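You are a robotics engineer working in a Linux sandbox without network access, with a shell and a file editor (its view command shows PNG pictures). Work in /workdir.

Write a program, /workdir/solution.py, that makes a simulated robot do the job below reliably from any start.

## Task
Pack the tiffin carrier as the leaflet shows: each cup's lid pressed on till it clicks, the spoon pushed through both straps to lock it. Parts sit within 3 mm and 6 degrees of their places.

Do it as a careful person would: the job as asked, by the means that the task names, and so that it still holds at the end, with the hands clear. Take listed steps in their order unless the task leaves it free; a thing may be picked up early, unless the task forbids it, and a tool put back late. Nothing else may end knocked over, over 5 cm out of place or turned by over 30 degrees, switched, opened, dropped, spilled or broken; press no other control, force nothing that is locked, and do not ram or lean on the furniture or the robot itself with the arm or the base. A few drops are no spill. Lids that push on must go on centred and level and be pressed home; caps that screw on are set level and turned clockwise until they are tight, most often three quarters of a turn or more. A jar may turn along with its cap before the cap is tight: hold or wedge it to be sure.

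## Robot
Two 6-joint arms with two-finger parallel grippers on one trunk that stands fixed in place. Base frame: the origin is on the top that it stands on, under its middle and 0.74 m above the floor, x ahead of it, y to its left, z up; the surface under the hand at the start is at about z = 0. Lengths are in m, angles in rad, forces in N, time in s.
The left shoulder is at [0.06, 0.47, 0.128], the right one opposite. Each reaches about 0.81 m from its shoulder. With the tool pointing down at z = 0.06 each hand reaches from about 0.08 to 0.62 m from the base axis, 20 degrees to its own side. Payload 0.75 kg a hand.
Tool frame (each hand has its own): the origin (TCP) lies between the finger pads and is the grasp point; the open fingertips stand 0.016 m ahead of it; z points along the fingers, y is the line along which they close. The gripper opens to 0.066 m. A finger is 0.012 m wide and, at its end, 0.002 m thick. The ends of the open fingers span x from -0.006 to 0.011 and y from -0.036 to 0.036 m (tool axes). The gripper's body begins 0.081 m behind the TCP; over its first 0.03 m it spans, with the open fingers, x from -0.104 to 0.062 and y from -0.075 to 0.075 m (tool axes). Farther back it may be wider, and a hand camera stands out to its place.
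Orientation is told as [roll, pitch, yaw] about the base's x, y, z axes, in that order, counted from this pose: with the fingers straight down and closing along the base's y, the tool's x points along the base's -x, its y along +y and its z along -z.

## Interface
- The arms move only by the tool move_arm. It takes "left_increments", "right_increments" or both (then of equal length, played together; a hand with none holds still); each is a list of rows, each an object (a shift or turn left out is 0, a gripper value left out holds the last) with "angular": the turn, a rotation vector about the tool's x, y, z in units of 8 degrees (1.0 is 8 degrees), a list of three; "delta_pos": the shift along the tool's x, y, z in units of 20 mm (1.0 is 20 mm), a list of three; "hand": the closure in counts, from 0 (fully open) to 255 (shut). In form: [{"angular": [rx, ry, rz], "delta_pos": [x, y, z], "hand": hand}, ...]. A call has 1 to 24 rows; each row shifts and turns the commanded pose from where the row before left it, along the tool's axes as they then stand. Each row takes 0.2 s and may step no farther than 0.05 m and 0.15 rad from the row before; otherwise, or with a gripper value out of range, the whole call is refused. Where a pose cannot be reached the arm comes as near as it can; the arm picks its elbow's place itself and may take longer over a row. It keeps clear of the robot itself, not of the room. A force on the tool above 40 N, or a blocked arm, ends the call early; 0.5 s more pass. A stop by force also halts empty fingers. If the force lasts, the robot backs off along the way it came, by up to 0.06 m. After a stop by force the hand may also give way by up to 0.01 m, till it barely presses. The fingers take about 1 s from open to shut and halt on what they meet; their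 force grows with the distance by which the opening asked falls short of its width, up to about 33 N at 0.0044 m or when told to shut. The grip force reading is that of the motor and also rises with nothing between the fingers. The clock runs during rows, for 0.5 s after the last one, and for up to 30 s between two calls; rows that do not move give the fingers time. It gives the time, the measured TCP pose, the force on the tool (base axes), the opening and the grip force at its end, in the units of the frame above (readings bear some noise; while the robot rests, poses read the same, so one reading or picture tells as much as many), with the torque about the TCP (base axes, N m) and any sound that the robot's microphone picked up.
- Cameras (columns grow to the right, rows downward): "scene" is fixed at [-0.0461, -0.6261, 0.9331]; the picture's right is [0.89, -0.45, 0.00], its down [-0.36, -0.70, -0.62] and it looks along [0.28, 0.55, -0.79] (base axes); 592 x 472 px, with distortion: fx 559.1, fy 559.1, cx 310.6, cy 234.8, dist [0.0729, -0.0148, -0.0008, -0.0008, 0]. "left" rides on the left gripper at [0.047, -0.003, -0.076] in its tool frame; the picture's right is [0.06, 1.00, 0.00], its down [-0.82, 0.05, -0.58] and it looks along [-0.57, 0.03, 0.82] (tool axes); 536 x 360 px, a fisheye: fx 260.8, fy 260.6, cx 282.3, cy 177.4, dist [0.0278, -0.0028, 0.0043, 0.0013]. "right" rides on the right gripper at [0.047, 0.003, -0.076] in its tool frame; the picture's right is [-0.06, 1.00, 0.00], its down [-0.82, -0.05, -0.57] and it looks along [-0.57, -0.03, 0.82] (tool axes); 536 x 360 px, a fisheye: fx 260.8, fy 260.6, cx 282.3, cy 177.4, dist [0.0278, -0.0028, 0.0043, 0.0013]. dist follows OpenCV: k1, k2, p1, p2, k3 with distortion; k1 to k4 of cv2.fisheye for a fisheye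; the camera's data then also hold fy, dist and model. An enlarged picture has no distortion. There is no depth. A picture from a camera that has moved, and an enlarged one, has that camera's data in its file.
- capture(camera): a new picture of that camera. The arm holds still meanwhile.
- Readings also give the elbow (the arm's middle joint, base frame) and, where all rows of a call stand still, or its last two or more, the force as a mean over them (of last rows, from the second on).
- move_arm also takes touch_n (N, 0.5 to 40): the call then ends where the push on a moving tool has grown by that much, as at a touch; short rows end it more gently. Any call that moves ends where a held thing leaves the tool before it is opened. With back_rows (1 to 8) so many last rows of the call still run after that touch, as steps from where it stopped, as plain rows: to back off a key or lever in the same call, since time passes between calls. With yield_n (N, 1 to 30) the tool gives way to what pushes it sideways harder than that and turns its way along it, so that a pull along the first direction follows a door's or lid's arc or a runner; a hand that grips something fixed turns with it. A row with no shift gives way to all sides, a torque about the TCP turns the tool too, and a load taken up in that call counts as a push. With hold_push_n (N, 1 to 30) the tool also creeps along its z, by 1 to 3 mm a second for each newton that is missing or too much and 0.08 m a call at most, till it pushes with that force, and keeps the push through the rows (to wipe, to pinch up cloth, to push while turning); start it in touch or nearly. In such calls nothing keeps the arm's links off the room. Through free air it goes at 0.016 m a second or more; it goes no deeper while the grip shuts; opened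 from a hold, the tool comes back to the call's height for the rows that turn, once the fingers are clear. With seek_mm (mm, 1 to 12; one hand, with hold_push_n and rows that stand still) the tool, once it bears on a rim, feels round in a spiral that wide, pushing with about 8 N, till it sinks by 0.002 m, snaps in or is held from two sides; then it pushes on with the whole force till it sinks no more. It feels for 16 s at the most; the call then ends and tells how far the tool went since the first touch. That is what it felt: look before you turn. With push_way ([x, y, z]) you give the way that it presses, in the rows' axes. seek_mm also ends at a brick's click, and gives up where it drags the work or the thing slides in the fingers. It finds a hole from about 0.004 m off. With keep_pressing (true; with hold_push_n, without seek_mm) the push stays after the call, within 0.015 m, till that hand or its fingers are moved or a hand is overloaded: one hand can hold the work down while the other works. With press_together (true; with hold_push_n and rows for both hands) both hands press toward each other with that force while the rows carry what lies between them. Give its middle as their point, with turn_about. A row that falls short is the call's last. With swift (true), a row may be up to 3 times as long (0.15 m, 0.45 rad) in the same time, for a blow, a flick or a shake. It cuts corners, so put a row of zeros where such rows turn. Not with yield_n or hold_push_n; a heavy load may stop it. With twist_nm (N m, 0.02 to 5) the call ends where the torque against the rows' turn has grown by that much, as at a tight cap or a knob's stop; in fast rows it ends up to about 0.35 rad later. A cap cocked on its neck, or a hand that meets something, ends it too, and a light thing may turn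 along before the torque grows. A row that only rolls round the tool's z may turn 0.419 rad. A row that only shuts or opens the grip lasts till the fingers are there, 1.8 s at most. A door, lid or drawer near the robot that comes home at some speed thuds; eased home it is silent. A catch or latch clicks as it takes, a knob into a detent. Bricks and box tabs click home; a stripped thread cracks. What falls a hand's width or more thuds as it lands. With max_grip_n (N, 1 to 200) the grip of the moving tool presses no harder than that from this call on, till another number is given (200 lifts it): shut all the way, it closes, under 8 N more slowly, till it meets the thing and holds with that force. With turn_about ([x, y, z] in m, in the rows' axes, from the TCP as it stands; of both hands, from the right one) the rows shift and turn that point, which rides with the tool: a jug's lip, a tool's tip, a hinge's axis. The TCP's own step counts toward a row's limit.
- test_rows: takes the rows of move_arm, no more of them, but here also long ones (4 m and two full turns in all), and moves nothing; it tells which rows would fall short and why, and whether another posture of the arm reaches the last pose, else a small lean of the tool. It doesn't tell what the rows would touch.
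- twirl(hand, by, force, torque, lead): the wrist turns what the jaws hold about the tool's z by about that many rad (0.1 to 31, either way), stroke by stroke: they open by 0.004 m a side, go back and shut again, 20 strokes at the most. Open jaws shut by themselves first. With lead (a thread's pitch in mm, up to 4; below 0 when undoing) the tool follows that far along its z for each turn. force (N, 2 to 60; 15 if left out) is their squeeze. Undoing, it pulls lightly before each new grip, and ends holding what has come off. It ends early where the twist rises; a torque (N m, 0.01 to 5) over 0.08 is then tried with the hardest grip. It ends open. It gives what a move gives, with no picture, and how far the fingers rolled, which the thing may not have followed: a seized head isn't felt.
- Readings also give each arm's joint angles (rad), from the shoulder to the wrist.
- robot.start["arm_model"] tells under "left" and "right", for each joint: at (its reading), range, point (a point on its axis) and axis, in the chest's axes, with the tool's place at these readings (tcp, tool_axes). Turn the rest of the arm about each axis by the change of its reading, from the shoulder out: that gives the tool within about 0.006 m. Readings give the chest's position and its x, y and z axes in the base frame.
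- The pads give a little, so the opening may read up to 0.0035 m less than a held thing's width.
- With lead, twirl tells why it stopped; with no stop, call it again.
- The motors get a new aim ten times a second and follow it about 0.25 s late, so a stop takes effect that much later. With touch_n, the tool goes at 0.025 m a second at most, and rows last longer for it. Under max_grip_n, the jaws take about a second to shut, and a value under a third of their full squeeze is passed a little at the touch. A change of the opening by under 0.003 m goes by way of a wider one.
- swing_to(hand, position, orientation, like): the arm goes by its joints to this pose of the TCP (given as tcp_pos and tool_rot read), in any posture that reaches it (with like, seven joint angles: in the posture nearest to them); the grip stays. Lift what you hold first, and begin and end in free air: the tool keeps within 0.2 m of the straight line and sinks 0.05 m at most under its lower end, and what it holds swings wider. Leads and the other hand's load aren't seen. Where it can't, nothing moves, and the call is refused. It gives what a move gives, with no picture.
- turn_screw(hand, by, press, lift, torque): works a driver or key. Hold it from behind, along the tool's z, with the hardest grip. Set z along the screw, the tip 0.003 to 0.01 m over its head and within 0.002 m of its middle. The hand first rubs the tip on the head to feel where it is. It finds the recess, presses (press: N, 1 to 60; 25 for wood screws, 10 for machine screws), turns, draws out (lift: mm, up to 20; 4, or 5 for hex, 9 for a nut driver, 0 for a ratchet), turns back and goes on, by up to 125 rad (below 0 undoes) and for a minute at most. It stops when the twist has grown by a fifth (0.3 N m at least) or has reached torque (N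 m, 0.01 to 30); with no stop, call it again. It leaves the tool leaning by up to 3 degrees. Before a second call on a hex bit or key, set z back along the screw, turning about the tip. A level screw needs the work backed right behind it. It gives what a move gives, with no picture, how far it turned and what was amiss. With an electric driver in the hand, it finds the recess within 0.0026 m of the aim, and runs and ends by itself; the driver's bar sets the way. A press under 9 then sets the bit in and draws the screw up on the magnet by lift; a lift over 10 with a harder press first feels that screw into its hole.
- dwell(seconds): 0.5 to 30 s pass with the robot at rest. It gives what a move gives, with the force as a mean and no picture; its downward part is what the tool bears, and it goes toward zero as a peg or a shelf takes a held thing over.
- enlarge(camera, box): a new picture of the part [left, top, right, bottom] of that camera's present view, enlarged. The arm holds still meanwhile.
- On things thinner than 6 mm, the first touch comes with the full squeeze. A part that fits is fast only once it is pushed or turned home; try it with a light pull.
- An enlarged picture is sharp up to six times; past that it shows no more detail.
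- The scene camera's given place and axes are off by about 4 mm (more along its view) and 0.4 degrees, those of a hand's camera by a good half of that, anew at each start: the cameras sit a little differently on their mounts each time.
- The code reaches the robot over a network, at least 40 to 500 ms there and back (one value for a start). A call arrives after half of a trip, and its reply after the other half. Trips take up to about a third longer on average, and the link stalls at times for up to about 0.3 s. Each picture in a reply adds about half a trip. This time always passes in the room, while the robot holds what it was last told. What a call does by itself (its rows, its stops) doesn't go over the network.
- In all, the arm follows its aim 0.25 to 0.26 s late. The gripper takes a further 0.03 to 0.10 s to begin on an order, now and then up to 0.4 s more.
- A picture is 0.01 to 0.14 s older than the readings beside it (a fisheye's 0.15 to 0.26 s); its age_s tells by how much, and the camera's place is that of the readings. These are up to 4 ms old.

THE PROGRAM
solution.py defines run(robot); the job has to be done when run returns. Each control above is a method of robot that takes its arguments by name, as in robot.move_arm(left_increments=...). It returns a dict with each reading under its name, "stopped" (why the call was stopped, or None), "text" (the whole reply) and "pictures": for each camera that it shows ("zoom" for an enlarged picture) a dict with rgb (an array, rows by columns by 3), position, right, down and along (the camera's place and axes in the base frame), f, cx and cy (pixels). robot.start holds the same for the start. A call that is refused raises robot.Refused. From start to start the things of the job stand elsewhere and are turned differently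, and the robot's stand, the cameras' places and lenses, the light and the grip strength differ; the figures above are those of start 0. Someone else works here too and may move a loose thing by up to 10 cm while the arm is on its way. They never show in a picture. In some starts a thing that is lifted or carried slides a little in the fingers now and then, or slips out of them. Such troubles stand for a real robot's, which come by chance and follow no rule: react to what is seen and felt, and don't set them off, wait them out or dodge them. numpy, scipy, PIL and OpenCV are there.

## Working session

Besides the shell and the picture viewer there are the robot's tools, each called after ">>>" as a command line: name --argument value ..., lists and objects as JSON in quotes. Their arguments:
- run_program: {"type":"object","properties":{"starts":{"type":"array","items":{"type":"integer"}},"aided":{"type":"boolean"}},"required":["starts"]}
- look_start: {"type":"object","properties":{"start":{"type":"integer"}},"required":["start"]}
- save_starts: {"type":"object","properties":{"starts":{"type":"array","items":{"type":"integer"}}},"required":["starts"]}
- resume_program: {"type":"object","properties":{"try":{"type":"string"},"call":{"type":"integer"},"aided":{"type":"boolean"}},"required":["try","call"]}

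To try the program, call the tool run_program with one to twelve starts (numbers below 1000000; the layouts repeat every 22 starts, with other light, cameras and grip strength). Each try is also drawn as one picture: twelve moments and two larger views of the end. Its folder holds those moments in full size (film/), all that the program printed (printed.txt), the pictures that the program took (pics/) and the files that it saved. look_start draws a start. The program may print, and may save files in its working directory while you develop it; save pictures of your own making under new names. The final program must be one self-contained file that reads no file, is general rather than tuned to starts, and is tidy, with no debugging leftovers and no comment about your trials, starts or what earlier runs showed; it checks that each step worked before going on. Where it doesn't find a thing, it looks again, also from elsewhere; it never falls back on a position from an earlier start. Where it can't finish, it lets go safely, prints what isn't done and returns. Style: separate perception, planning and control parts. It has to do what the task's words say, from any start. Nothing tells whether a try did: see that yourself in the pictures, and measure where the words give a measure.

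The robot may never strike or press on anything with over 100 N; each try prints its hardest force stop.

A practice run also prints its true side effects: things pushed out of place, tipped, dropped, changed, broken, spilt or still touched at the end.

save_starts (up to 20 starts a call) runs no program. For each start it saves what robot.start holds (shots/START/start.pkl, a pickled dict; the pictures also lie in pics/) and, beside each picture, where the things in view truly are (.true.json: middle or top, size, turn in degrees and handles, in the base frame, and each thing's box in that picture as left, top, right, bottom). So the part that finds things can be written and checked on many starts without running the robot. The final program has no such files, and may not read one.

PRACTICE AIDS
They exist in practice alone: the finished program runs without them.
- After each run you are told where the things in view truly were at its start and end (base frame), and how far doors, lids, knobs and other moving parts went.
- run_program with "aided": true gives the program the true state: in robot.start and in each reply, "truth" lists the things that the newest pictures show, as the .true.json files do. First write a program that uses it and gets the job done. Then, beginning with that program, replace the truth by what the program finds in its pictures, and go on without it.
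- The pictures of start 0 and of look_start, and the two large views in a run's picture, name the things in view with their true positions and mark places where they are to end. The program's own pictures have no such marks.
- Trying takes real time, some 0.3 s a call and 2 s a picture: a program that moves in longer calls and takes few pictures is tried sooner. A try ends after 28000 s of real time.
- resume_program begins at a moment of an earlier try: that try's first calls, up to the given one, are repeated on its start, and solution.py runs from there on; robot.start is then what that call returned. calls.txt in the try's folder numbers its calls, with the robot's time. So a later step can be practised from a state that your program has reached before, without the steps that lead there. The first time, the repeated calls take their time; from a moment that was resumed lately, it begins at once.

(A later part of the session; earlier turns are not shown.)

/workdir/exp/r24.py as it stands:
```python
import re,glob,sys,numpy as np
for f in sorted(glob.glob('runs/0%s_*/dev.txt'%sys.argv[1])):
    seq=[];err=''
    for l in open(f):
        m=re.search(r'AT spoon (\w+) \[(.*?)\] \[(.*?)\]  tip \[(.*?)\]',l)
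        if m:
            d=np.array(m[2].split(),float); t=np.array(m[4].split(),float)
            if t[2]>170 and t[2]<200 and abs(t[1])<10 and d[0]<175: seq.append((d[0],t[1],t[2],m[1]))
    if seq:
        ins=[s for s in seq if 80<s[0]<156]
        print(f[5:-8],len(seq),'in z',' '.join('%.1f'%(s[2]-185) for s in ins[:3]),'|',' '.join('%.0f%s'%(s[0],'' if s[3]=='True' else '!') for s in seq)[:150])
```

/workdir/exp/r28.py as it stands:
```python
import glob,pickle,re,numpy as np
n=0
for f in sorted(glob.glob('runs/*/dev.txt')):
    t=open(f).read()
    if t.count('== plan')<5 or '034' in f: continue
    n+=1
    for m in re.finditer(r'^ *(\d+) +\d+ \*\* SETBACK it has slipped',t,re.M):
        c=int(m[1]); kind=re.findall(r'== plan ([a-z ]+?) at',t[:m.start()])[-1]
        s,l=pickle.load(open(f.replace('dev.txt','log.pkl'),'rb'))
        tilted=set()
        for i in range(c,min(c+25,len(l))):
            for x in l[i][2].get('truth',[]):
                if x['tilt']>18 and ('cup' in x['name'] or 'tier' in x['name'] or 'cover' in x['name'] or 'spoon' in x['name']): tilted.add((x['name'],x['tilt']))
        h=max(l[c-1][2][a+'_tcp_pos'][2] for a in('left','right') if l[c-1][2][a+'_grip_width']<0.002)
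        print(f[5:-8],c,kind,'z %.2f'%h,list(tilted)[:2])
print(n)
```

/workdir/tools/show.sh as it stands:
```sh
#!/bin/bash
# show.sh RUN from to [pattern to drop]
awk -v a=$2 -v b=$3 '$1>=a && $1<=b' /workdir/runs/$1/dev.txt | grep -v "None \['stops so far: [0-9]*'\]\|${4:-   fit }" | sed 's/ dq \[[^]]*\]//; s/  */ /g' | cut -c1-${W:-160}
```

>>> run_program --starts '[188,189,190,191,192,193,194,195,196,197,207,209]' --aided true

```text
start 188: the program ran to its end; ended at 1022 s after 873 calls; force stops 0; side effects: none; picture: runs/035_start188/film.png
truly, at the start (base frame, m): tiffin frame middle [0.197, 0.304, 0.102], turned 10.0 degrees; rice tier middle [0.252, 0.537, 0.031], turned -86.0 degrees; empty tier middle [0.446, 0.546, 0.031], turned -88.0 degrees; pickle cup middle [0.24, 0.118, 0.016], turned -32.0 degrees; pickle cup middle [0.285, 0.014, 0.016], turned 52.0 degrees; pickle cup middle [0.502, 0.351, 0.016], turned 90.0 degrees; empty tier middle [0.544, 0.723, 0.031], turned 8.0 degrees; chutney cup middle [0.395, -0.002, 0.016], turned -98.0 degrees; chutney cup middle [0.417, 0.151, 0.016], turned 5.0 degrees; chutney cup middle [0.367, 0.386, 0.016], turned -91.0 degrees; tiffin cover middle [0.316, 0.795, 0.025], turned -111.0 degrees; locking spoon middle [0.513, 0.021, 0.013], turned -88.0 degrees; cup lid middle [0.088, 0.086, 0.01], turned -55.0 degrees; cup lid middle [0.464, 0.235, 0.01], turned 132.0 degrees; cup lid middle [0.337, 0.116, 0.01], turned 66.0 degrees; cup lid middle [0.194, 0.011, 0.01], turned -115.0 degrees
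truly, at the end (base frame, m): tiffin frame middle [0.197, 0.304, 0.102], turned 10.0 degrees; rice tier middle [0.198, 0.304, 0.036], turned -171.0 degrees; empty tier middle [0.197, 0.304, 0.092], turned -170.0 degrees; empty tier middle [0.198, 0.305, 0.148], turned 10.0 degrees; tiffin cover middle [0.198, 0.305, 0.198], turned -171.0 degrees; locking spoon middle [0.169, 0.299, 0.182], turned -171.0 degrees; parts board middle [0.33, -0.825, 0.008], turned -90.0 degrees; outer burner cap middle [0.367, -0.825, 0.023], turned -90.0 degrees

start 189: the program ran to its end; ended at 1330 s after 1033 calls; force stops 0; side effects: none; picture: runs/035_start189/film.png
truly, at the start (base frame, m): tiffin frame middle [0.358, 0.153, 0.102], turned -99.0 degrees; rice tier middle [0.235, 0.341, 0.031], turned 158.0 degrees; empty tier middle [0.16, 0.142, 0.031], turned 74.0 degrees; pickle cup middle [0.282, -0.005, 0.016], turned -79.0 degrees; pickle cup middle [0.129, -0.021, 0.016], turned 164.0 degrees; pickle cup middle [0.533, 0.04, 0.016], turned -122.0 degrees; empty tier middle [0.464, 0.356, 0.031], turned -18.0 degrees; chutney cup middle [0.225, -0.282, 0.016], turned -154.0 degrees; chutney cup middle [0.352, -0.099, 0.016], turned 80.0 degrees; chutney cup middle [0.422, 0.009, 0.016], turned 103.0 degrees; tiffin cover middle [0.284, 0.539, 0.025], turned 15.0 degrees; locking spoon middle [0.508, -0.156, 0.013], turned -88.0 degrees; cup lid middle [0.407, -0.298, 0.01], turned -103.0 degrees; cup lid middle [0.251, -0.086, 0.01], turned 73.0 degrees; cup lid middle [0.399, -0.193, 0.01], turned -104.0 degrees; cup lid middle [0.125, -0.224, 0.01], turned 37.0 degrees
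truly, at the end (base frame, m): tiffin frame middle [0.358, 0.153, 0.102], turned -100.0 degrees; rice tier middle [0.357, 0.154, 0.036], turned 80.0 degrees; empty tier middle [0.358, 0.154, 0.092], turned 81.0 degrees; empty tier middle [0.359, 0.154, 0.148], turned -100.0 degrees; tiffin cover middle [0.358, 0.153, 0.198], turned 80.0 degrees; locking spoon middle [0.362, 0.181, 0.182], turned 80.0 degrees; parts board middle [0.33, -1.025, 0.008], turned -90.0 degrees; priming dish middle [0.367, -0.937, 0.015], turned -90.0 degrees; cooker tank middle [0.37, -0.74, 0.057], turned -90.0 degrees; outer burner cap middle [0.367, -1.025, 0.023], turned -90.0 degrees; pump plunger middle [0.215, -0.574, 0.046], turned -90.0 degrees; cooker leg middle [0.214, -0.522, 0.106], turned -100.0 degrees

start 190: the program ran to its end; ended at 1255 s after 941 calls; force stops 0; side effects: none; picture: runs/035_start190/film.png
truly, at the start (base frame, m): tiffin frame middle [0.374, 0.233, 0.102], turned -93.0 degrees; rice tier middle [0.177, 0.313, 0.031], turned 172.0 degrees; empty tier middle [0.412, 0.424, 0.031], turned -87.0 degrees; pickle cup middle [0.153, -0.002, 0.016], turned -128.0 degrees; pickle cup middle [0.41, 0.108, 0.016], turned -163.0 degrees; pickle cup middle [0.09, 0.151, 0.016], turned 51.0 degrees; empty tier middle [0.491, 0.688, 0.031], turned 29.0 degrees; chutney cup middle [0.239, 0.201, 0.016], turned 127.0 degrees; chutney cup middle [0.317, -0.003, 0.016], turned -91.0 degrees; chutney cup middle [0.278, 0.102, 0.016], turned 136.0 degrees; tiffin cover middle [0.204, 0.638, 0.025], turned 102.0 degrees; locking spoon middle [0.572, -0.052, 0.013], turned -57.0 degrees; cup lid middle [0.245, -0.084, 0.01], turned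 -90.0 degrees; cup lid middle [0.053, -0.09, 0.01], turned 15.0 degrees; cup lid middle [0.435, -0.024, 0.01], turned -26.0 degrees; cup lid middle [0.149, -0.154, 0.01], turned -60.0 degrees
truly, at the end (base frame, m): tiffin frame middle [0.374, 0.232, 0.102], turned -93.0 degrees; rice tier middle [0.375, 0.232, 0.036], turned 87.0 degrees; empty tier middle [0.375, 0.232, 0.092], turned -92.0 degrees; empty tier middle [0.375, 0.232, 0.148], turned -93.0 degrees; tiffin cover middle [0.375, 0.233, 0.198], turned 87.0 degrees; locking spoon middle [0.376, 0.262, 0.182], turned 87.0 degrees; parts board middle [0.33, -0.925, 0.008], turned -90.0 degrees; outer burner cap middle [0.367, -0.925, 0.023], turned -90.0 degrees; priming dish middle [0.367, -0.837, 0.015], turned -90.0 degrees; tiffin leaflet middle [0.673, 0.349, 0.133], turned -92.0 degrees

start 191: the program ran to its end; ended at 1075 s after 886 calls; force stops 0; side effects: none; picture: runs/035_start191/film.png
truly, at the start (base frame, m): tiffin frame middle [0.36, 0.237, 0.102], turned -81.0 degrees; rice tier middle [0.246, 0.468, 0.031], turned -19.0 degrees; empty tier middle [0.455, 0.462, 0.031], turned -89.0 degrees; pickle cup middle [0.259, -0.072, 0.016], turned 106.0 degrees; pickle cup middle [0.502, 0.248, 0.016], turned -128.0 degrees; pickle cup middle [0.195, 0.153, 0.016], turned 55.0 degrees; empty tier middle [0.482, 0.656, 0.031], turned 175.0 degrees; chutney cup middle [0.149, 0.246, 0.016], turned 130.0 degrees; chutney cup middle [0.163, -0.027, 0.016], turned 8.0 degrees; chutney cup middle [0.143, 0.061, 0.016], turned -177.0 degrees; tiffin cover middle [0.275, 0.662, 0.025], turned 88.0 degrees; locking spoon middle [0.513, -0.074, 0.013], turned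 -90.0 degrees; cup lid middle [0.307, 0.092, 0.01], turned -105.0 degrees; cup lid middle [0.413, -0.023, 0.01], turned 84.0 degrees; cup lid middle [0.625, -0.029, 0.01], turned -76.0 degrees; cup lid middle [0.531, 0.126, 0.01], turned 95.0 degrees
truly, at the end (base frame, m): tiffin frame middle [0.36, 0.237, 0.102], turned -81.0 degrees; rice tier middle [0.36, 0.236, 0.036], turned -80.0 degrees; empty tier middle [0.359, 0.237, 0.092], turned -80.0 degrees; empty tier middle [0.359, 0.236, 0.148], turned 99.0 degrees; chutney cup middle [0.327, 0.231, 0.139], turned 137.0 degrees; chutney cup middle [0.37, 0.267, 0.139], turned -43.0 degrees; chutney cup middle [0.381, 0.211, 0.139], turned -104.0 degrees; tiffin cover middle [0.377, 0.351, 0.066], turned 155.0 degrees; locking spoon middle [0.513, -0.074, 0.013], turned -90.0 degrees; cup lid middle [0.327, 0.231, 0.16], turned 97.0 degrees; cup lid middle [0.37, 0.267, 0.16], turned -133.0 degrees; cup lid middle [0.381, 0.211, 0.16], turned 162.0 degrees; parts board middle [0.33, -0.925, 0.008], turned -90.0 degrees; outer burner cap middle [0.367, -0.925, 0.023], turned -90.0 degrees; priming dish middle [0.367, -0.837, 0.015], turned -90.0 degrees
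lid: it is not where it was
cover: the arm stopped in row 9 (left hand): the held thing left the tool; the commanded pose is now the measured one
cover: it has slipped out of the fingers
Not finished: the cover is nowhere to be seen. Not packed: cover, spoon.

start 192: the program ran to its end; ended at 1080 s after 860 calls; force stops 0; side effects: none; picture: runs/035_start192/film.png
truly, at the start (base frame, m): tiffin frame middle [0.469, 0.291, 0.102], turned 113.0 degrees; rice tier middle [0.245, 0.402, 0.031], turned 87.0 degrees; empty tier middle [0.485, 0.472, 0.031], turned -90.0 degrees; pickle cup middle [0.416, -0.081, 0.016], turned -148.0 degrees; pickle cup middle [0.187, 0.133, 0.016], turned 86.0 degrees; pickle cup middle [0.417, 0.101, 0.016], turned -89.0 degrees; empty tier middle [0.47, 0.708, 0.031], turned -84.0 degrees; chutney cup middle [0.189, 0.042, 0.016], turned -84.0 degrees; chutney cup middle [0.31, 0.029, 0.016], turned -113.0 degrees; chutney cup middle [0.205, 0.276, 0.016], turned 6.0 degrees; tiffin cover middle [0.194, 0.634, 0.025], turned 156.0 degrees; locking spoon middle [0.487, -0.013, 0.013], turned -91.0 degrees; cup lid middle [0.302, -0.084, 0.01], turned -4.0 degrees; cup lid middle [0.105, 0.074, 0.01], turned 110.0 degrees; cup lid middle [0.305, 0.282, 0.01], turned -28.0 degrees; cup lid middle [0.195, -0.135, 0.01], turned 68.0 degrees
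truly, at the end (base frame, m): tiffin frame middle [0.469, 0.29, 0.102], turned 113.0 degrees; rice tier middle [0.47, 0.29, 0.036], turned -67.0 degrees; empty tier middle [0.469, 0.29, 0.092], turned 113.0 degrees; empty tier middle [0.469, 0.29, 0.148], turned -67.0 degrees; tiffin cover middle [0.469, 0.29, 0.198], turned 113.0 degrees; locking spoon middle [0.458, 0.317, 0.182], turned 113.0 degrees; parts board middle [0.33, -0.875, 0.008], turned -90.0 degrees; outer burner cap middle [0.367, -0.875, 0.023], turned -90.0 degrees; priming dish middle [0.367, -0.787, 0.015], turned -90.0 degrees
lid: it is not where it was

start 193: the program ran to its end; ended at 1786 s after 1176 calls; force stops 0; side effects: none; picture: runs/035_start193/film.png
truly, at the start (base frame, m): tiffin frame middle [0.389, 0.076, 0.102], turned -86.0 degrees; rice tier middle [0.161, 0.136, 0.031], turned -86.0 degrees; empty tier middle [0.44, 0.247, 0.031], turned -178.0 degrees; pickle cup middle [0.139, -0.083, 0.016], turned -164.0 degrees; pickle cup middle [0.123, -0.217, 0.016], turned -56.0 degrees; pickle cup middle [0.437, -0.061, 0.016], turned -97.0 degrees; empty tier middle [0.43, 0.453, 0.031], turned -143.0 degrees; chutney cup middle [0.201, 0.004, 0.016], turned 154.0 degrees; chutney cup middle [0.228, -0.113, 0.016], turned -130.0 degrees; chutney cup middle [0.588, -0.24, 0.016], turned 167.0 degrees; tiffin cover middle [0.148, 0.324, 0.025], turned 2.0 degrees; locking spoon middle [0.491, -0.267, 0.013], turned -89.0 degrees; cup lid middle [0.325, -0.106, 0.01], turned -15.0 degrees; cup lid middle [0.276, -0.211, 0.01], turned -67.0 degrees; cup lid middle [0.404, -0.207, 0.01], turned 29.0 degrees; cup lid middle [0.126, -0.347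, 0.01], turned 40.0 degrees
truly, at the end (base frame, m): tiffin frame middle [0.39, 0.076, 0.102], turned -86.0 degrees; rice tier middle [0.391, 0.075, 0.036], turned -86.0 degrees; empty tier middle [0.391, 0.076, 0.092], turned -86.0 degrees; empty tier middle [0.391, 0.075, 0.148], turned 94.0 degrees; tiffin cover middle [0.39, 0.075, 0.198], turned -86.0 degrees; locking spoon middle [0.388, 0.104, 0.182], turned 94.0 degrees; pump plunger middle [0.215, -0.674, 0.046], turned -90.0 degrees; cooker leg middle [0.215, -0.57, 0.106], turned -90.0 degrees; cooker tank middle [0.37, -0.84, 0.057], turned -90.0 degrees; cooker leg middle [0.22, -0.523, 0.106], turned -101.0 degrees

start 194: the program ran to its end; ended at 1450 s after 1114 calls; force stops 0; side effects: none; picture: runs/035_start194/film.png
truly, at the start (base frame, m): tiffin frame middle [0.351, 0.134, 0.102], turned -86.0 degrees; rice tier middle [0.171, 0.251, 0.031], turned 0.0 degrees; empty tier middle [0.43, 0.321, 0.031], turned -87.0 degrees; pickle cup middle [0.298, -0.1, 0.016], turned 115.0 degrees; pickle cup middle [0.064, -0.152, 0.016], turned 68.0 degrees; pickle cup middle [0.393, 0.015, 0.016], turned -175.0 degrees; empty tier middle [0.542, 0.544, 0.031], turned -153.0 degrees; chutney cup middle [0.19, -0.22, 0.016], turned -108.0 degrees; chutney cup middle [0.201, 0.123, 0.016], turned -133.0 degrees; chutney cup middle [0.496, -0.011, 0.016], turned 96.0 degrees; tiffin cover middle [0.224, 0.493, 0.025], turned -13.0 degrees; locking spoon middle [0.523, -0.179, 0.013], turned -89.0 degrees; cup lid middle [0.333, -0.205, 0.01], turned -99.0 degrees; cup lid middle [0.644, -0.114, 0.01], turned 137.0 degrees; cup lid middle [0.447, -0.09, 0.01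], turned -91.0 degrees; cup lid middle [0.207, -0.03, 0.01], turned 62.0 degrees
truly, at the end (base frame, m): tiffin frame middle [0.351, 0.134, 0.102], turned -86.0 degrees; rice tier middle [0.351, 0.134, 0.036], turned -86.0 degrees; empty tier middle [0.351, 0.135, 0.092], turned 94.0 degrees; empty tier middle [0.351, 0.136, 0.148], turned 94.0 degrees; tiffin cover middle [0.351, 0.136, 0.198], turned 94.0 degrees; locking spoon middle [0.35, 0.163, 0.182], turned 94.0 degrees; cooker tank middle [0.37, -0.74, 0.057], turned -90.0 degrees; priming dish middle [0.367, -0.937, 0.015], turned -90.0 degrees; parts board middle [0.33, -1.025, 0.008], turned -90.0 degrees; cooker leg middle [0.219, -0.526, 0.106], turned -101.0 degrees; outer burner cap middle [0.367, -1.025, 0.023], turned -90.0 degrees
empty tier: its lugs are elsewhere than they seemed
lid: it is not where it was
empty tier: its lugs are elsewhere than they seemed

start 195: the program ran to its end; ended at 1281 s after 1018 calls; force stops 0; side effects: none; picture: runs/035_start195/film.png
truly, at the start (base frame, m): tiffin frame middle [0.368, 0.138, 0.102], turned 63.0 degrees; rice tier middle [0.171, 0.267, 0.031], turned 5.0 degrees; empty tier middle [0.39, 0.397, 0.031], turned -5.0 degrees; pickle cup middle [0.186, 0.037, 0.016], turned 167.0 degrees; pickle cup middle [0.521, 0.062, 0.016], turned -160.0 degrees; pickle cup middle [0.175, 0.129, 0.016], turned 45.0 degrees; empty tier middle [0.514, 0.605, 0.031], turned -57.0 degrees; chutney cup middle [0.249, -0.096, 0.016], turned -90.0 degrees; chutney cup middle [0.145, -0.072, 0.016], turned -11.0 degrees; chutney cup middle [0.442, -0.031, 0.016], turned 141.0 degrees; tiffin cover middle [0.283, 0.572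, 0.025], turned -18.0 degrees; locking spoon middle [0.613, -0.112, 0.013], turned -62.0 degrees; cup lid middle [0.348, -0.11, 0.01], turned 64.0 degrees; cup lid middle [0.431, -0.132, 0.01], turned 87.0 degrees; cup lid middle [0.199, -0.191, 0.01], turned 143.0 degrees; cup lid middle [0.08, -0.205, 0.01], turned -90.0 degrees
truly, at the end (base frame, m): tiffin frame middle [0.368, 0.138, 0.102], turned 63.0 degrees; rice tier middle [0.369, 0.138, 0.036], turned -117.0 degrees; empty tier middle [0.368, 0.138, 0.092], turned -117.0 degrees; empty tier middle [0.368, 0.138, 0.148], turned -117.0 degrees; tiffin cover middle [0.369, 0.139, 0.198], turned 63.0 degrees; locking spoon middle [0.381, 0.164, 0.182], turned 63.0 degrees; cooker tank middle [0.37, -0.74, 0.057], turned -90.0 degrees; cooker leg middle [0.213, -0.527, 0.106], turned -91.0 degrees; priming dish middle [0.367, -0.937, 0.015], turned -90.0 degrees; parts board middle [0.33, -1.025, 0.008], turned -90.0 degrees; pump plunger middle [0.218, -0.575, 0.046], turned -89.0 degrees; outer burner cap middle [0.367, -1.025, 0.023], turned -90.0 degrees

start 196: the program ran to its end; ended at 1447 s after 954 calls; force stops 0; side effects: none; picture: runs/035_start196/film.png
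truly, at the start (base frame, m): tiffin frame middle [0.28, 0.153, 0.102], turned 3.0 degrees; rice tier middle [0.094, 0.282, 0.031], turned 165.0 degrees; empty tier middle [0.472, 0.217, 0.031], turned 11.0 degrees; pickle cup middle [0.234, 0.015, 0.016], turned 13.0 degrees; pickle cup middle [0.32, -0.03, 0.016], turned -103.0 degrees; pickle cup middle [0.143, 0.068, 0.016], turned 23.0 degrees; empty tier middle [0.492, 0.488, 0.031], turned -36.0 degrees; chutney cup middle [0.425, 0.007, 0.016], turned 87.0 degrees; chutney cup middle [0.385, -0.262, 0.016], turned 4.0 degrees; chutney cup middle [0.545, 0.026, 0.016], turned 80.0 degrees; tiffin cover middle [0.287, 0.476, 0.025], turned 70.0 degrees; locking spoon middle [0.502, -0.178, 0.013], turned -85.0 degrees; cup lid middle [0.654, -0.122, 0.01], turned -165.0 degrees; cup lid middle [0.313, -0.108, 0.01], turned -90.0 degrees; cup lid middle [0.399, -0.172, 0.01], turned 63.0 degrees; cup lid middle [0.191, -0.116, 0.01], turned 56.0 degrees
truly, at the end (base frame, m): tiffin frame middle [0.28, 0.154, 0.102], turned 3.0 degrees; rice tier middle [0.281, 0.153, 0.036], turned -177.0 degrees; empty tier middle [0.28, 0.153, 0.092], turned 3.0 degrees; empty tier middle [0.28, 0.154, 0.148], turned 3.0 degrees; tiffin cover middle [0.28, 0.154, 0.198], turned 3.0 degrees; locking spoon middle [0.252, 0.153, 0.182], turned -177.0 degrees; priming dish middle [0.367, -0.937, 0.015], turned -90.0 degrees; parts board middle [0.33, -1.025, 0.008], turned -90.0 degrees; cooker tank middle [0.37, -0.74, 0.057], turned -90.0 degrees; outer burner cap middle [0.367, -1.025, 0.023], turned -90.0 degrees; cooker leg middle [0.22, -0.527, 0.106], turned -87.0 degrees
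lid: it is not where it was

start 197: the program ran to its end; ended at 1263 s after 870 calls; force stops 0; side effects: none; picture: runs/035_start197/film.png
truly, at the start (base frame, m): tiffin frame middle [0.18, 0.315, 0.102], turned -177.0 degrees; rice tier middle [0.327, 0.548, 0.031], turned -108.0 degrees; empty tier middle [0.501, 0.441, 0.031], turned 94.0 degrees; pickle cup middle [0.341, 0.362, 0.016], turned 162.0 degrees; pickle cup middle [0.41, 0.107, 0.016], turned -135.0 degrees; pickle cup middle [0.33, 0.231, 0.016], turned -167.0 degrees; empty tier middle [0.569, 0.705, 0.031], turned 119.0 degrees; chutney cup middle [0.418, 0.017, 0.016], turned -3.0 degrees; chutney cup middle [0.212, 0.136, 0.016], turned 177.0 degrees; chutney cup middle [0.424, 0.258, 0.016], turned -145.0 degrees; tiffin cover middle [0.365, 0.779, 0.025], turned 28.0 degrees; locking spoon middle [0.5, 0.048, 0.013], turned -90.0 degrees; cup lid middle [0.119, 0.057, 0.01], turned -178.0 degrees; cup lid middle [0.286, 0.044, 0.01], turned -125.0 degrees; cup lid middle [0.547, 0.232, 0.01], turned 157.0 degrees; cup lid middle [0.415, -0.079, 0.01], turned -160.0 degrees
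truly, at the end (base frame, m): tiffin frame middle [0.18, 0.318, 0.102], turned -177.0 degrees; rice tier middle [0.182, 0.318, 0.036], turned -176.0 degrees; empty tier middle [0.182, 0.318, 0.092], turned -177.0 degrees; empty tier middle [0.18, 0.318, 0.148], turned -177.0 degrees; tiffin cover middle [0.18, 0.318, 0.198], turned 3.0 degrees; locking spoon middle [0.152, 0.316, 0.182], turned -176.0 degrees; parts board middle [0.33, -0.825, 0.008], turned -90.0 degrees; outer burner cap middle [0.367, -0.825, 0.023], turned -90.0 degrees
pickle cup: the arm stopped in row 7 (left hand): the held thing left the tool; the commanded pose is now the measured one
pickle cup: the arm stopped in row 1 (left hand): the held thing left the tool; the commanded pose is now the measured one
pickle cup: it has slipped out of the fingers
chutney cup: it has slipped out of the fingers
chutney cup: the arm stopped in row 1 (left hand): the held thing left the tool; the commanded pose is now the measured one

start 207: the program ran to its end; ended at 235 s after 192 calls; force stops 0; side effects: none; picture: runs/035_start207/film.png
truly, at the start (base frame, m): tiffin frame middle [0.399, 0.203, 0.102], turned -87.0 degrees; rice tier middle [0.28, 0.418, 0.031], turned -82.0 degrees; empty tier middle [0.448, 0.431, 0.031], turned 93.0 degrees; pickle cup middle [0.12, 0.315, 0.016], turned -58.0 degrees; pickle cup middle [0.527, 0.166, 0.016], turned -129.0 degrees; pickle cup middle [0.598, -0.066, 0.016], turned 66.0 degrees; empty tier middle [0.453, 0.641, 0.031], turned 167.0 degrees; chutney cup middle [0.44, 0.017, 0.016], turned -4.0 degrees; chutney cup middle [0.322, 0.06, 0.016], turned -114.0 degrees; chutney cup middle [0.149, 0.088, 0.016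], turned 52.0 degrees; tiffin cover middle [0.08, 0.625, 0.025], turned -93.0 degrees; locking spoon middle [0.509, -0.069, 0.013], turned -90.0 degrees; cup lid middle [0.24, 0.049, 0.01], turned -96.0 degrees; cup lid middle [0.26, 0.227, 0.01], turned 35.0 degrees; cup lid middle [0.329, -0.06, 0.01], turned -85.0 degrees; cup lid middle [0.147, -0.167, 0.01], turned -14.0 degrees
truly, at the end (base frame, m): tiffin frame middle [0.375, 0.203, 0.102], turned -86.0 degrees; rice tier middle [0.375, 0.203, 0.036], turned 94.0 degrees; empty tier middle [0.448, 0.431, 0.031], turned 93.0 degrees; pickle cup middle [0.12, 0.315, 0.016], turned -58.0 degrees; pickle cup middle [0.527, 0.166, 0.016], turned -129.0 degrees; pickle cup middle [0.598, -0.066, 0.016], turned 66.0 degrees; empty tier middle [0.453, 0.641, 0.031], turned 167.0 degrees; chutney cup middle [0.44, 0.017, 0.016], turned -4.0 degrees; chutney cup middle [0.322, 0.06, 0.016], turned -114.0 degrees; chutney cup middle [0.149, 0.088, 0.016], turned 52.0 degrees; tiffin cover middle [0.08, 0.625, 0.025], turned -93.0 degrees; locking spoon middle [0.509, -0.069, 0.013], turned -90.0 degrees; cup lid middle [0.24, 0.049, 0.01], turned -96.0 degrees; cup lid middle [0.26, 0.227, 0.01], turned 35.0 degrees; cup lid middle [0.329, -0.06, 0.01], turned -85.0 degrees; cup lid middle [0.147, -0.167, 0.01], turned -14.0 degrees
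rice tier: the arm stopped in row 5 (left hand): the held thing left the tool; the commanded pose is now the measured one
Not finished: the frame is nowhere to be seen. Not packed: rice tier, empty tier, pickle cup, pickle cup, pickle cup, lid, lid, lid, empty tier, chutney cup, chutney cup, chutney cup, lid, lid, lid, cover, spoon.

start 209: the program ran to its end; ended at 1515 s after 1015 calls; force stops 0; side effects: none; picture: runs/035_start209/film.png
truly, at the start (base frame, m): tiffin frame middle [0.429, 0.28, 0.102], turned 20.0 degrees; rice tier middle [0.258, 0.454, 0.031], turned 177.0 degrees; empty tier middle [0.431, 0.513, 0.031], turned -99.0 degrees; pickle cup middle [0.263, 0.308, 0.016], turned -65.0 degrees; pickle cup middle [0.242, 0.159, 0.016], turned -145.0 degrees; pickle cup middle [0.692, 0.025, 0.016], turned -35.0 degrees; empty tier middle [0.508, 0.746, 0.031], turned -145.0 degrees; chutney cup middle [0.248, 0.058, 0.016], turned -91.0 degrees; chutney cup middle [0.181, 0.304, 0.016], turned 95.0 degrees; chutney cup middle [0.103, 0.031, 0.016], turned -153.0 degrees; tiffin cover middle [0.317, 0.72, 0.025], turned 81.0 degrees; locking spoon middle [0.505, 0.0, 0.013], turned -92.0 degrees; cup lid middle [0.237, -0.025, 0.01], turned 180.0 degrees; cup lid middle [0.169, -0.108, 0.01], turned -60.0 degrees; cup lid middle [0.357, 0.101, 0.01], turned 79.0 degrees; cup lid middle [0.365, 0.015, 0.01], turned -9.0 degrees
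truly, at the end (base frame, m): tiffin frame middle [0.429, 0.28, 0.102], turned 19.0 degrees; rice tier middle [0.429, 0.279, 0.036], turned -161.0 degrees; empty tier middle [0.428, 0.278, 0.092], turned -161.0 degrees; empty tier middle [0.429, 0.28, 0.148], turned -161.0 degrees; tiffin cover middle [0.428, 0.279, 0.198], turned 19.0 degrees; locking spoon middle [0.403, 0.27, 0.182], turned -161.0 degrees; parts board middle [0.33, -0.875, 0.008], turned -90.0 degrees; outer burner cap middle [0.367, -0.875, 0.023], turned -90.0 degrees; priming dish middle [0.367, -0.787, 0.015], turned -90.0 degrees; tiffin leaflet middle [0.656, 0.297, 0.133], turned -87.0 degrees
chutney cup: the arm stopped in row 7 (left hand): the held thing left the tool; the commanded pose is now the measured one
chutney cup: it has slipped out of the fingers
chutney cup: the arm stopped in row 8 (left hand): the held thing left the tool; the commanded pose is now the measured one
chutney cup: it has slipped out of the fingers
```

```bash
cd /workdir; python3 exp/r24.py 35; W=170 bash tools/show.sh 035_start207 30 75 'see cover\|see empty\|see lid\|see chut\|see pick\|see spoon' | head -70; python3 exp/r28.py | tail -8
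```

```text
035_start188 10 in z -1.0 0.3 0.4 | 162 152 135 90 44 30 20 7 1 1
035_start189 10 in z 0.7 0.0 0.6 | 163 154 136 91 46 30 20 8 1 -0
035_start190 10 in z 1.0 1.9 -0.8 | 164 153 135 90 44 30 21 8 1 1
035_start192 10 in z -0.2 0.4 -0.3 | 163 152 135 90 46 30 20 8 -0 0
035_start193 10 in z 0.8 -0.6 -0.1 | 164 152 135 90 46 31 20 8 0 0
035_start194 10 in z 0.1 0.0 0.1 | 164 154 136 91 46 32 21 8 -0 -0
035_start195 10 in z 0.0 1.3 0.1 | 164 152 135 90 45 30 21 9 -0 -0
035_start196 10 in z -0.1 -0.5 -0.2 | 162 153 135 90 46 31 21 8 1 1
035_start197 10 in z 0.3 1.1 0.8 | 163 152 134 91 45 30 20 8 0 1
035_start209 10 in z -0.2 -0.5 -0.6 | 163 153 135 90 46 30 21 8 0 0
 30 58 mv l [345 425 88] miss [ 0. -0.5 -0.6] F [-1.3, 0.4, -2.5]
 31 58 see rice tier True n 229 q l86/l86 sur 1 [-0. 0. 0.] [-0. 0. 0.] err [ 3.1 -4. -0. ] yaw -0.6 tilt 0.0/0
 32 60 mv l [344 426 65] miss [-0.6 0.4 0. ] F [1.2, 0.8, -1.3]
 33 61 mv l [345 426 62] miss [-0.2 0.5 0.1] F [0.3, 1.0, -0.2]
 34 62 grip 0.0 -> 3.2 32.8
 35 64 mv l [344 425 91] miss [-0.3 -0.6 -1.2] F [3.6, -1.5, -5.8]
 36 64 see rice tier True n 134 q l91/l92 sur 0 [ 1.4 0.3 -0.7] [ 0.2 -1.3 0.1] err [ 2.6 -3.6 1.3] yaw -0.4 tilt 0.9/1
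 37 65 mv l [345 424 101] miss [ 0.5 -0.9 -0.2] F [6.5, -0.1, -3.3]
 40 76 mv l [365 194 308] miss [-0.5 0.5 -1.6] F [-0.7, 0.5, -4.0]
 41 76 see rice tier True n 415 q s85/s78 sur 2 [-0.3 -0.5 -2.6] [1.1 0.2 0.1] err [ 1.2 -4.2 0. ] yaw -0.8 tilt 1.5/1
 43 76 see rice tier True n 137 172 q l89/l91/s74/s79 sur 1 25 [ 0.1 0.4 -1. ] [ 1.3 -0.5 -0.3] err [ 2.2 -4.3 -1.2] yaw -1.0 tilt 2.5/1
 43 76 see frame True n 73 490 q l82/l79/s78/s78 sur 5 0 [ 0.1 0. -0. ] [-0. -0. 0.] err [ 1.1 -4.7 -0.3] yaw -0.6 tilt 0.0/0
 43 76 AT rice tier True [ 0.4 28.3 237.9] [ 0.4 2.5 -0.4] 
 44 80 mv l [367 192 273] miss [ 0.9 -1.6 -4.1] F [10.6, -10.5, 4.6]
 46 80 see rice tier True n 137 187 q l83/l87/s76/s71 sur 10 1 [-0.4 -1.1 -0.2] [-0.5 0.3 -0.1] err [ 1.6 -4.5 -1.5] yaw -0.9 tilt 0.5/2
 46 80 see frame True n 65 527 q l67/l78/s81/s81 sur 35 0 [ 1.8 1.1 -0.1] [-0. -0.1 0. ] err [ 2.8 -3.6 -0.4] yaw -0.6 tilt 0.1/0
 46 80 AT rice tier True [ 3.2 26.1 203.6] [-0.5 -0.2 -0.3] 
 47 82 mv l [368 195 276] miss [ 0.6 0.3 -1.2] F [0.5, 0.8, -4.6]
 49 82 see rice tier True n 139 186 q l87/l90/s69/s76 sur 2 3 [ 0. -0.2 0.4] [ 0.2 -0.3 -0.2] err [ 1. -5.2 -1.5] yaw -0.8 tilt 0.4/1
 49 82 see frame True n 69 520 q l55/l78/s77/s78 sur 8 2 [ 0.1 0.3 -0. ] [-0. -0. 0.] err [ 2.8 -3.3 -0.4] yaw -0.6 tilt 0.1/0
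 49 82 AT rice tier True [ 0.1 28.4 207.7] [ 0.3 0.2 -0.2] 
 50 84 mv l [366 194 245] miss [-0.7 -0.4 -2.1] F [5.1, -5.5, 0.1]
 52 84 see rice tier True n 141 196 q l84/l88/s72/s68 sur 8 1 [-0. -0.2 0.3] [-0. -0. 0.1] err [ 0.3 -5.2 -0.7] yaw -1.4 tilt 0.2/1
 52 84 see frame True n 73 551 q l68/l87/s72/s80 sur 7 6 [-0.2 -0.3 -0.1] [ 0. -0.1 -0. ] err [ 2.5 -3.6 -0.5] yaw -0.6 tilt 0.2/0
 52 84 AT rice tier True [ -0.3 26.7 176.6] [-0.3 0.2 0.2] 
 53 87 mv l [338 193 242] miss [-0.3 -0.7 -1.3] F [5.8, -6.4, 0.2]
 55 87 see rice tier True n 140 199 q l90/l87/s71/s72 sur 2 1 [ 0. -0.1 0. ] [ 0.1 -0. -0.1] err [ 0.6 -4.9 -0.1] yaw -1.6 tilt 0.4/1
 55 87 see frame True n 74 530 q l63/l68/s77/s79 sur 8 2 [-0.7 -0.3 0. ] [-0. 0. 0.] err [ 1.8 -3.9 -0.5] yaw -0.6 tilt 0.2/0
 55 87 AT rice tier True [ -0.1 0.3 173.1] [0.2 0.3 0. ] 
 56 89 mv l [338 193 230] miss [-0.1 0.1 -1.5] F [0.5, -1.3, -6.2]
 58 89 see rice tier True n 139 201 q l89/l87/s77/s80 sur 2 1 [ 0. -0.1 0.1] [ 0.1 -0.1 0.1] err [ 0.3 -5.6 -0.1] yaw -0.6 tilt 0.3/1
 58 89 see frame True n 535 q s76/s77 sur 0 [-0.1 -0.1 -0. ] [ 0. -0. -0.] err [ 1.6 -4. -0.5] yaw -0.6 tilt 0.2/0
 58 89 AT rice tier True [ -0.3 -0. 162.2] [ 0.2 0.1 -0. ] 
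 59 91 mv l [338 192 218] miss [-0. -1. -0.6] F [-0.2, -0.1, -6.3]
 61 91 see rice tier True n 139 304 q l89/l91/s66/s79 sur 2 9 [ 0.1 -0.2 0.5] [-0.5 -0.1 0.3] err [ 0.3 -5.3 0.5] yaw -0.3 tilt 0.4/2
 61 91 see frame True n 546 q s75/s73 sur 0 [-0.1 -0. -0. ] [-0. 0. 0.] err [ 1.6 -4. -0.5] yaw -0.6 tilt 0.2/0
 61 91 AT rice tier True [ 0.6 -0. 149.7] [-0.1 -0.3 0.3] 
 62 94 mv l [337 192 198] miss [-1.1 -0.4 -1.3] F [-0.6, -2.3, -5.0]
 64 94 see rice tier True n 135 292 q l88/l89/s75/s80 sur 1 4 [ 0.2 -0.1 0.6] [-0.1 -0.2 0.2] err [ 0.4 -5.3 0.4] yaw -0.6 tilt 0.4/1
 64 94 see frame True n 882 q s82/s82 sur 1 [-0. -0.1 -0. ] [-0. 0. 0.] err [ 1.5 -4.1 -0.5] yaw -0.5 tilt 0.2/0
 64 94 AT rice tier True [ 0.2 -0.8 130.7] [ 0.3 -0.1 -0. ] 
 65 97 mv l [338 193 141] miss [-0.4 -0.2 -0.8] F [0.0, -1.0, -5.2]
 67 97 see rice tier True n 135 258 q l87/l89/s76/s81 sur 2 2 [-0. 0.1 0.2] [0. 0. 0.1] err [ 1.4 -4.8 1.1] yaw -0.6 tilt 0.1/1
 67 97 see frame True n 731 q s80/s80 sur 0 [-0. -0.1 -0. ] [-0. 0. 0.] err [ 1.5 -4.2 -0.6] yaw -0.5 tilt 0.2/0
 67 97 AT rice tier True [-0.5 -0.2 72.3] [-0.1 0.1 -0.1] 
 68 100 mv l [338 192 76] miss [-0.6 -0.3 0.9] F [1.0, -1.9, -3.7]
 70 100 see rice tier True n 135 251 q l59/l88/s35/s80 sur 76 115 [-0.8 -1.4 -7.1] [-0.4 0.6 0.3] err [ 0.3 -6.8 0.9] yaw -0.5 tilt 0.5/0
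 70 100 see frame True n 504 q s75/s75 sur 0 [ 0. -0. -0.] [0. 0. 0.] err [ 1.5 -4.2 -0.5] yaw -0.5 tilt 0.2/0
 70 100 AT rice tier True [ 1.8 -1.7 1.2] [-0.3 -0.4 0. ] 
 71 104 mv l [338 192 145] miss [-0.4 -0.7 -2.3] F [2.5, -2.2, -6.1]
 73 104 see rice tier True n 172 268 q l59/l79/s53/s72 sur 52 34 [-3.3 1.4 -3.7] [0.9 3. 0.5] err [ 0.6 -5.6 1. ] yaw 0.0 tilt 3.0/4
 73 104 see frame True n 722 q s79/s79 sur 1 [-0. -0. -0.] [-0. 0. 0.1] err [ 1.5 -4.2 -0.5] yaw -0.4 tilt 0.2/0
 73 104 AT rice tier True [-0.4 -3.5 67.3] [-2.9 1.2 0.4] 
 74 107 mv l [337 194 201] miss [ 0. 1.4 -5.4] F [4.9, -4.1, -6.3]
032_start182 559 chutney cup z 0.21 [('chutney cup', 83)]
032_start183 202 pickle cup z 0.23 []
035_start191 769 cover z 0.29 [('tiffin cover', 73)]
035_start197 192 pickle cup z 0.07 []
035_start197 469 chutney cup z 0.07 []
035_start209 652 chutney cup z 0.07 []
035_start209 668 chutney cup z 0.22 []
84
```

View /workdir/runs/035_start191/film.png

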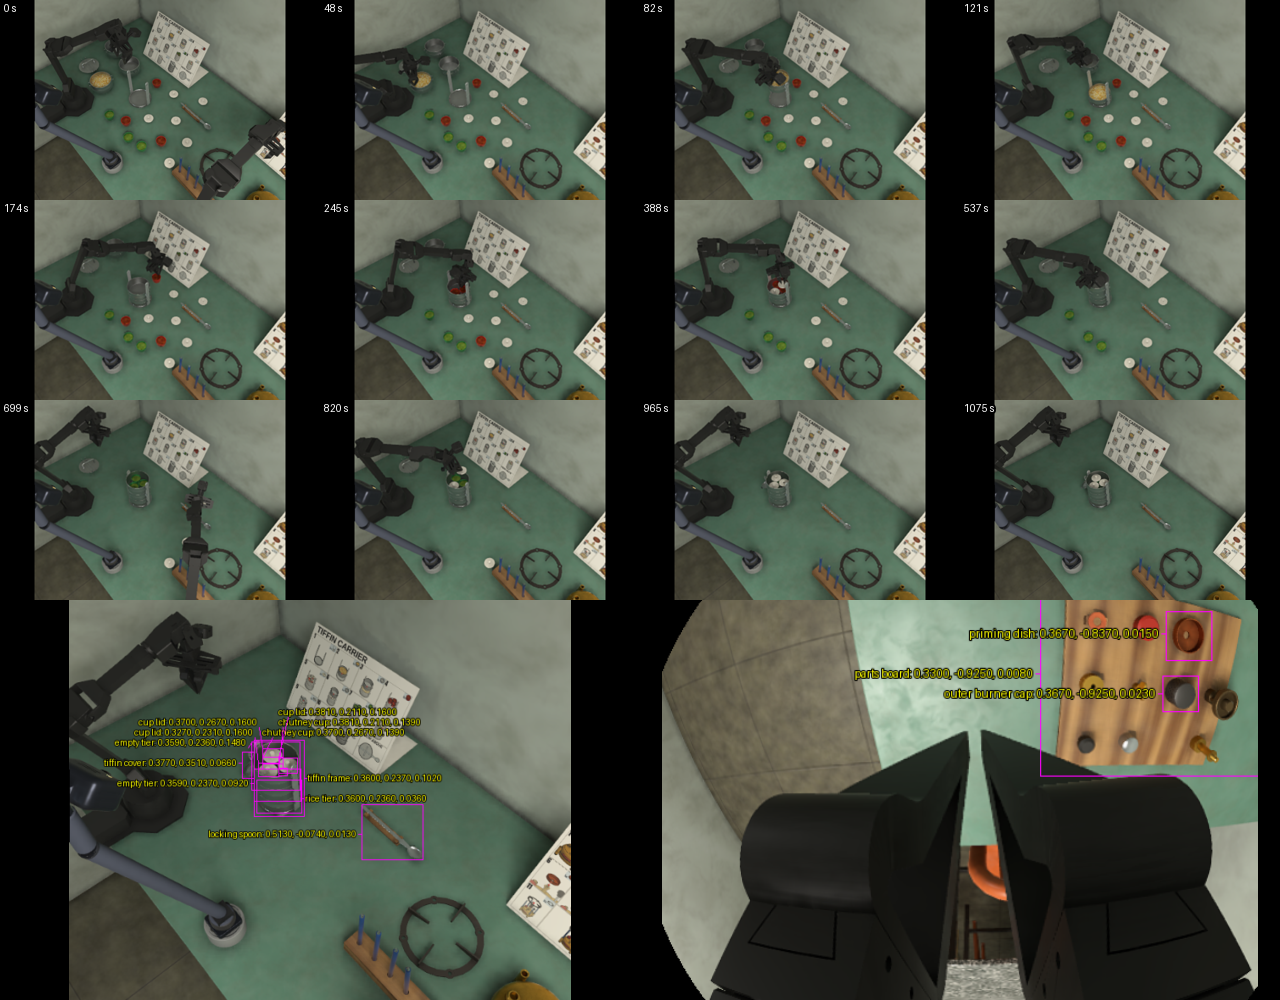

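```bash
cd /workdir; W=170 bash tools/show.sh 035_start207 74 100 'see cover\|see empty\|see lid\|see chut\|see pick\|see spoon' | head -40; echo; W=150 bash tools/show.sh 035_start197 180 194 'see cover\|see empty\|see lid\|see chut\|see frame\|see spoon' | head -30;  echo; W=150 bash tools/show.sh 035_start197 464 490 'see cover\|see empty\|see lid\|see pick\|see frame\|see spoon\|fit' | head -30; grep -n "PAD\b.*=\|PAD_RADIUS.*=" src/20_robot.py
```

```text
 74 107 mv l [337 194 201] miss [ 0. 1.4 -5.4] F [4.9, -4.1, -6.3]
 76 107 see rice tier True n 183 311 q l85/s82 sur 0 0 [-18.5 -1.1 -17.6] [-1.5 16.4 0.4] err [ 1. -5.4 1.2] yaw -0.8 tilt 16.7/17
 76 107 see frame False n 860 q s22/s24/s27/s38/s41 sur 0 [0. 0. 0.] [0. 0. 0.] err [12.5 -5.2 -7.5] yaw -0.4 tilt 0.2/7
 76 107 ** SETBACK the frame is not where it was
 77 110 !! move_arm stopped in row 5 (left hand): the held thing left the tool; the commanded pose is now the measured one ['stopped in row 5 (left hand): the held thing 
 77 110 ** SETBACK the arm stopped in row 5 (left hand): the held thing left the tool; the commanded pose is now the measured one
 80 114 mv l [336 197 338] miss [-1.3 2.6 6.7] F [-1.5, 1.9, -7.2]
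 83 122 mv l [297 471 314] miss [-2.6 0.6 4.3] F [-1.6, -0.6, -1.8]
 94 126 mv l [300 471 311] miss [0.1 0.8 0.7] F [0.3, -0.7, -4.6]
 95 126 fit left mount n 193 q 0.79 sur 3 [ 0.2 0.1 0.6 -0.1 -0.1 1.3]
 95 126 fit left align n 312 q 0.78 sur 1 [ 0.7 -0.1 -0.3 -0.5 1.2 1.4]
 98 134 mv r [ 361 -330 310] miss [ 0.7 -0.4 0.3] F [5.9, 2.6, 4.7]
 99 134 fit right mount n 197 q 0.80 sur 1 [ 0.1 -0. -0.3 -1.7 1.1 2.1]
 99 134 fit right align n 675 q 0.69 sur 1 [ 0.7 0.4 -0.4 0.7 0.2 3.4]

180 264 mv l [316 197 250] miss [-0.5 0.1 0.4] F [-3.0, 7.5, -6.7]
182 268 mv l [316 197 111] miss [-0.6 -0.1 -0.1] F [-1.3, -0.3, -1.8]
183 269 grip 66.0 -> 65.5 0.1
184 269 fit left mount n 196 q 0.77 sur 1 [-0.2 -0. -0. -0.2 0.7 0.1]
184 269 fit left align n 829 q 0.73 sur 2 [-1.1 -0.8 0.3 -0.7 -2.5 0.4]
184 269 see pickle cup True n 106 q l98/l98 sur 3 [-0.3 -0.1 0. ] [ 0. -0. -0.1] err [-0.5 3.5 0. ] tilt 0.0/0
184 269 see pickle cup True n 88 q l94/l94 sur 1 [-0. -0.4 0. ] [ 0. 0. -0.] err [-0.2 3.1 0. ] tilt 0.0/0
185 273 mv l [339 210 69] miss [-1.8 -0.8 0.5] F [0.0, 0.1, -1.5]
186 273 see pickle cup True n 196 q l87/l88 sur 3 [-0.2 -0.1 0. ] [ 0. -0. -0.] err [-0.6 3.3 0. ] tilt 0.0/0
187 275 mv l [339 211 45] miss [-1.9 -0.4 0.2] F [-2.8, 6.2, -2.1]
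188 277 mv l [342 211 42] miss [ 0.7 -0. 0.7] F [-5.1, 7.4, -3.3]
189 278 grip 0.0 -> 3.2 30.7
190 281 !! move_arm stopped in row 7 (left hand): the held thing left the tool; the commanded pose is now the measured one ['stopped in row 7 (left ha
190 281 ** SETBACK the arm stopped in row 7 (left hand): the held thing left the tool; the commanded pose is now the measured one
191 282 !! move_arm stopped in row 1 (left hand): the held thing left the tool; the commanded pose is now the measured one ['stopped in row 1 (left ha
191 282 ** SETBACK the arm stopped in row 1 (left hand): the held thing left the tool; the commanded pose is now the measured one
192 283 grip 0.0 -> 0.0 23.5
192 283 ** SETBACK it has slipped out of the fingers
193 283 == plan pickle cup at [340. 215.] by left cost 3.3/1.6 w 3 lean -24 cpu 1
194 286 mv l [345 208 99] miss [ 2.7 -2.3 7. ] F [-0.4, 0.6, -1.6]

464 675 mv l [237 148 66] miss [ 1.3 0.4 -0.8] F [0.3, 0.0, -2.8]
465 675 see chutney cup True n 139 q l98/l98 sur 1 [ 0.2 -0.1 -0. ] [-0. -0. 0.] err [-0.9 2.1 -0.2] tilt 0.0/0
466 678 mv l [235 147 41] miss [-0.5 -0.2 -0.9] F [-1.3, 2.3, -2.7]
467 679 mv l [235 147 39] miss [-0.4 -0.3 -0.3] F [0.7, -2.0, -2.4]
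468 681 grip 0.0 -> 3.2 30.5
469 683 mv l [235 147 71] miss [-0.1 0.2 1.8] F [-0.5, -1.0, -2.4]
469 683 ** SETBACK it has slipped out of the fingers
471 683 == plan chutney cup at [209. 135.] by left cost 0.2/0.0 w 3 lean -0 cpu 0
472 685 !! move_arm stopped in row 1 (left hand): the held thing left the tool; the commanded pose is now the measured one ['stopped in row 1 (left ha
472 685 ** SETBACK the arm stopped in row 1 (left hand): the held thing left the tool; the commanded pose is now the measured one
472 685 == plan chutney cup at [209. 135.] by left cost 0.2/0.0 w 3 lean -0 cpu 0
473 687 mv l [236 146 87] miss [ 0.8 -2.1 6.3] F [0.9, -1.9, -3.0]
475 690 mv l [233 146 109] miss [ 0.4 1.2 -0.6] F [1.0, -2.5, -0.1]
476 692 grip 66.0 -> 65.5 0.1
477 692 see chutney cup True n 82 q l73/l74 sur 7 [-0.4 -0.9 0. ] [-0. -0. -0.] err [-0.9 3.8 0. ] tilt 0.0/0
478 694 mv l [233 145 67] miss [ 0.5 0.8 -0. ] F [2.3, -3.6, -0.2]
479 694 see chutney cup True n 139 q l96/l96 sur 1 [-0.1 -0. -0. ] [-0. -0. 0.] err [-1. 3.7 0. ] tilt 0.0/0
480 697 mv l [231 145 41] miss [-0.9 1. -1.1] F [0.2, -2.7, -2.5]
481 698 mv l [232 144 38] miss [-0.1 0. -1.2] F [-0.4, -0.5, -1.2]
482 700 grip 0.0 -> 2.8 30.7
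483 702 mv l [233 144 67] miss [ 0.4 0.1 -1.8] F [-2.1, 1.5, -5.9]
484 702 see chutney cup True n 110 q l90/l89 sur 1 [ 0.8 0.1 -1. ] [-0.1 0.2 0.2] err [-1.8 2.8 -0.5] tilt 0.6/1
485 704 mv l [233 144 77] miss [0.3 0.6 0.5] F [-1.9, 0.8, -2.8]
487 709 mv l [195 307 250] miss [-0.6 -0.6 0.3] F [1.5, -2.6, 2.5]
489 709 see chutney cup True n 112 182 q l90/l90/s83/s76 sur 0 2 [0.1 0.7 0.9] [ 0.4 -0.4 -0.2] err [-0.2 2.5 0.9] tilt 0.7/1
489 709 AT chutney cup True [-0.1 -0.7 88.7] [ 0.3 -0.4 -0. ] 
490 713 mv l [197 308 230] miss [1. 0.1 0.5] F [-0.4, -1.5, -0.1]
12:PAD, PAD_RADIUS = np.array([3.1, 0, 11]) * MM, 5 * MM
```

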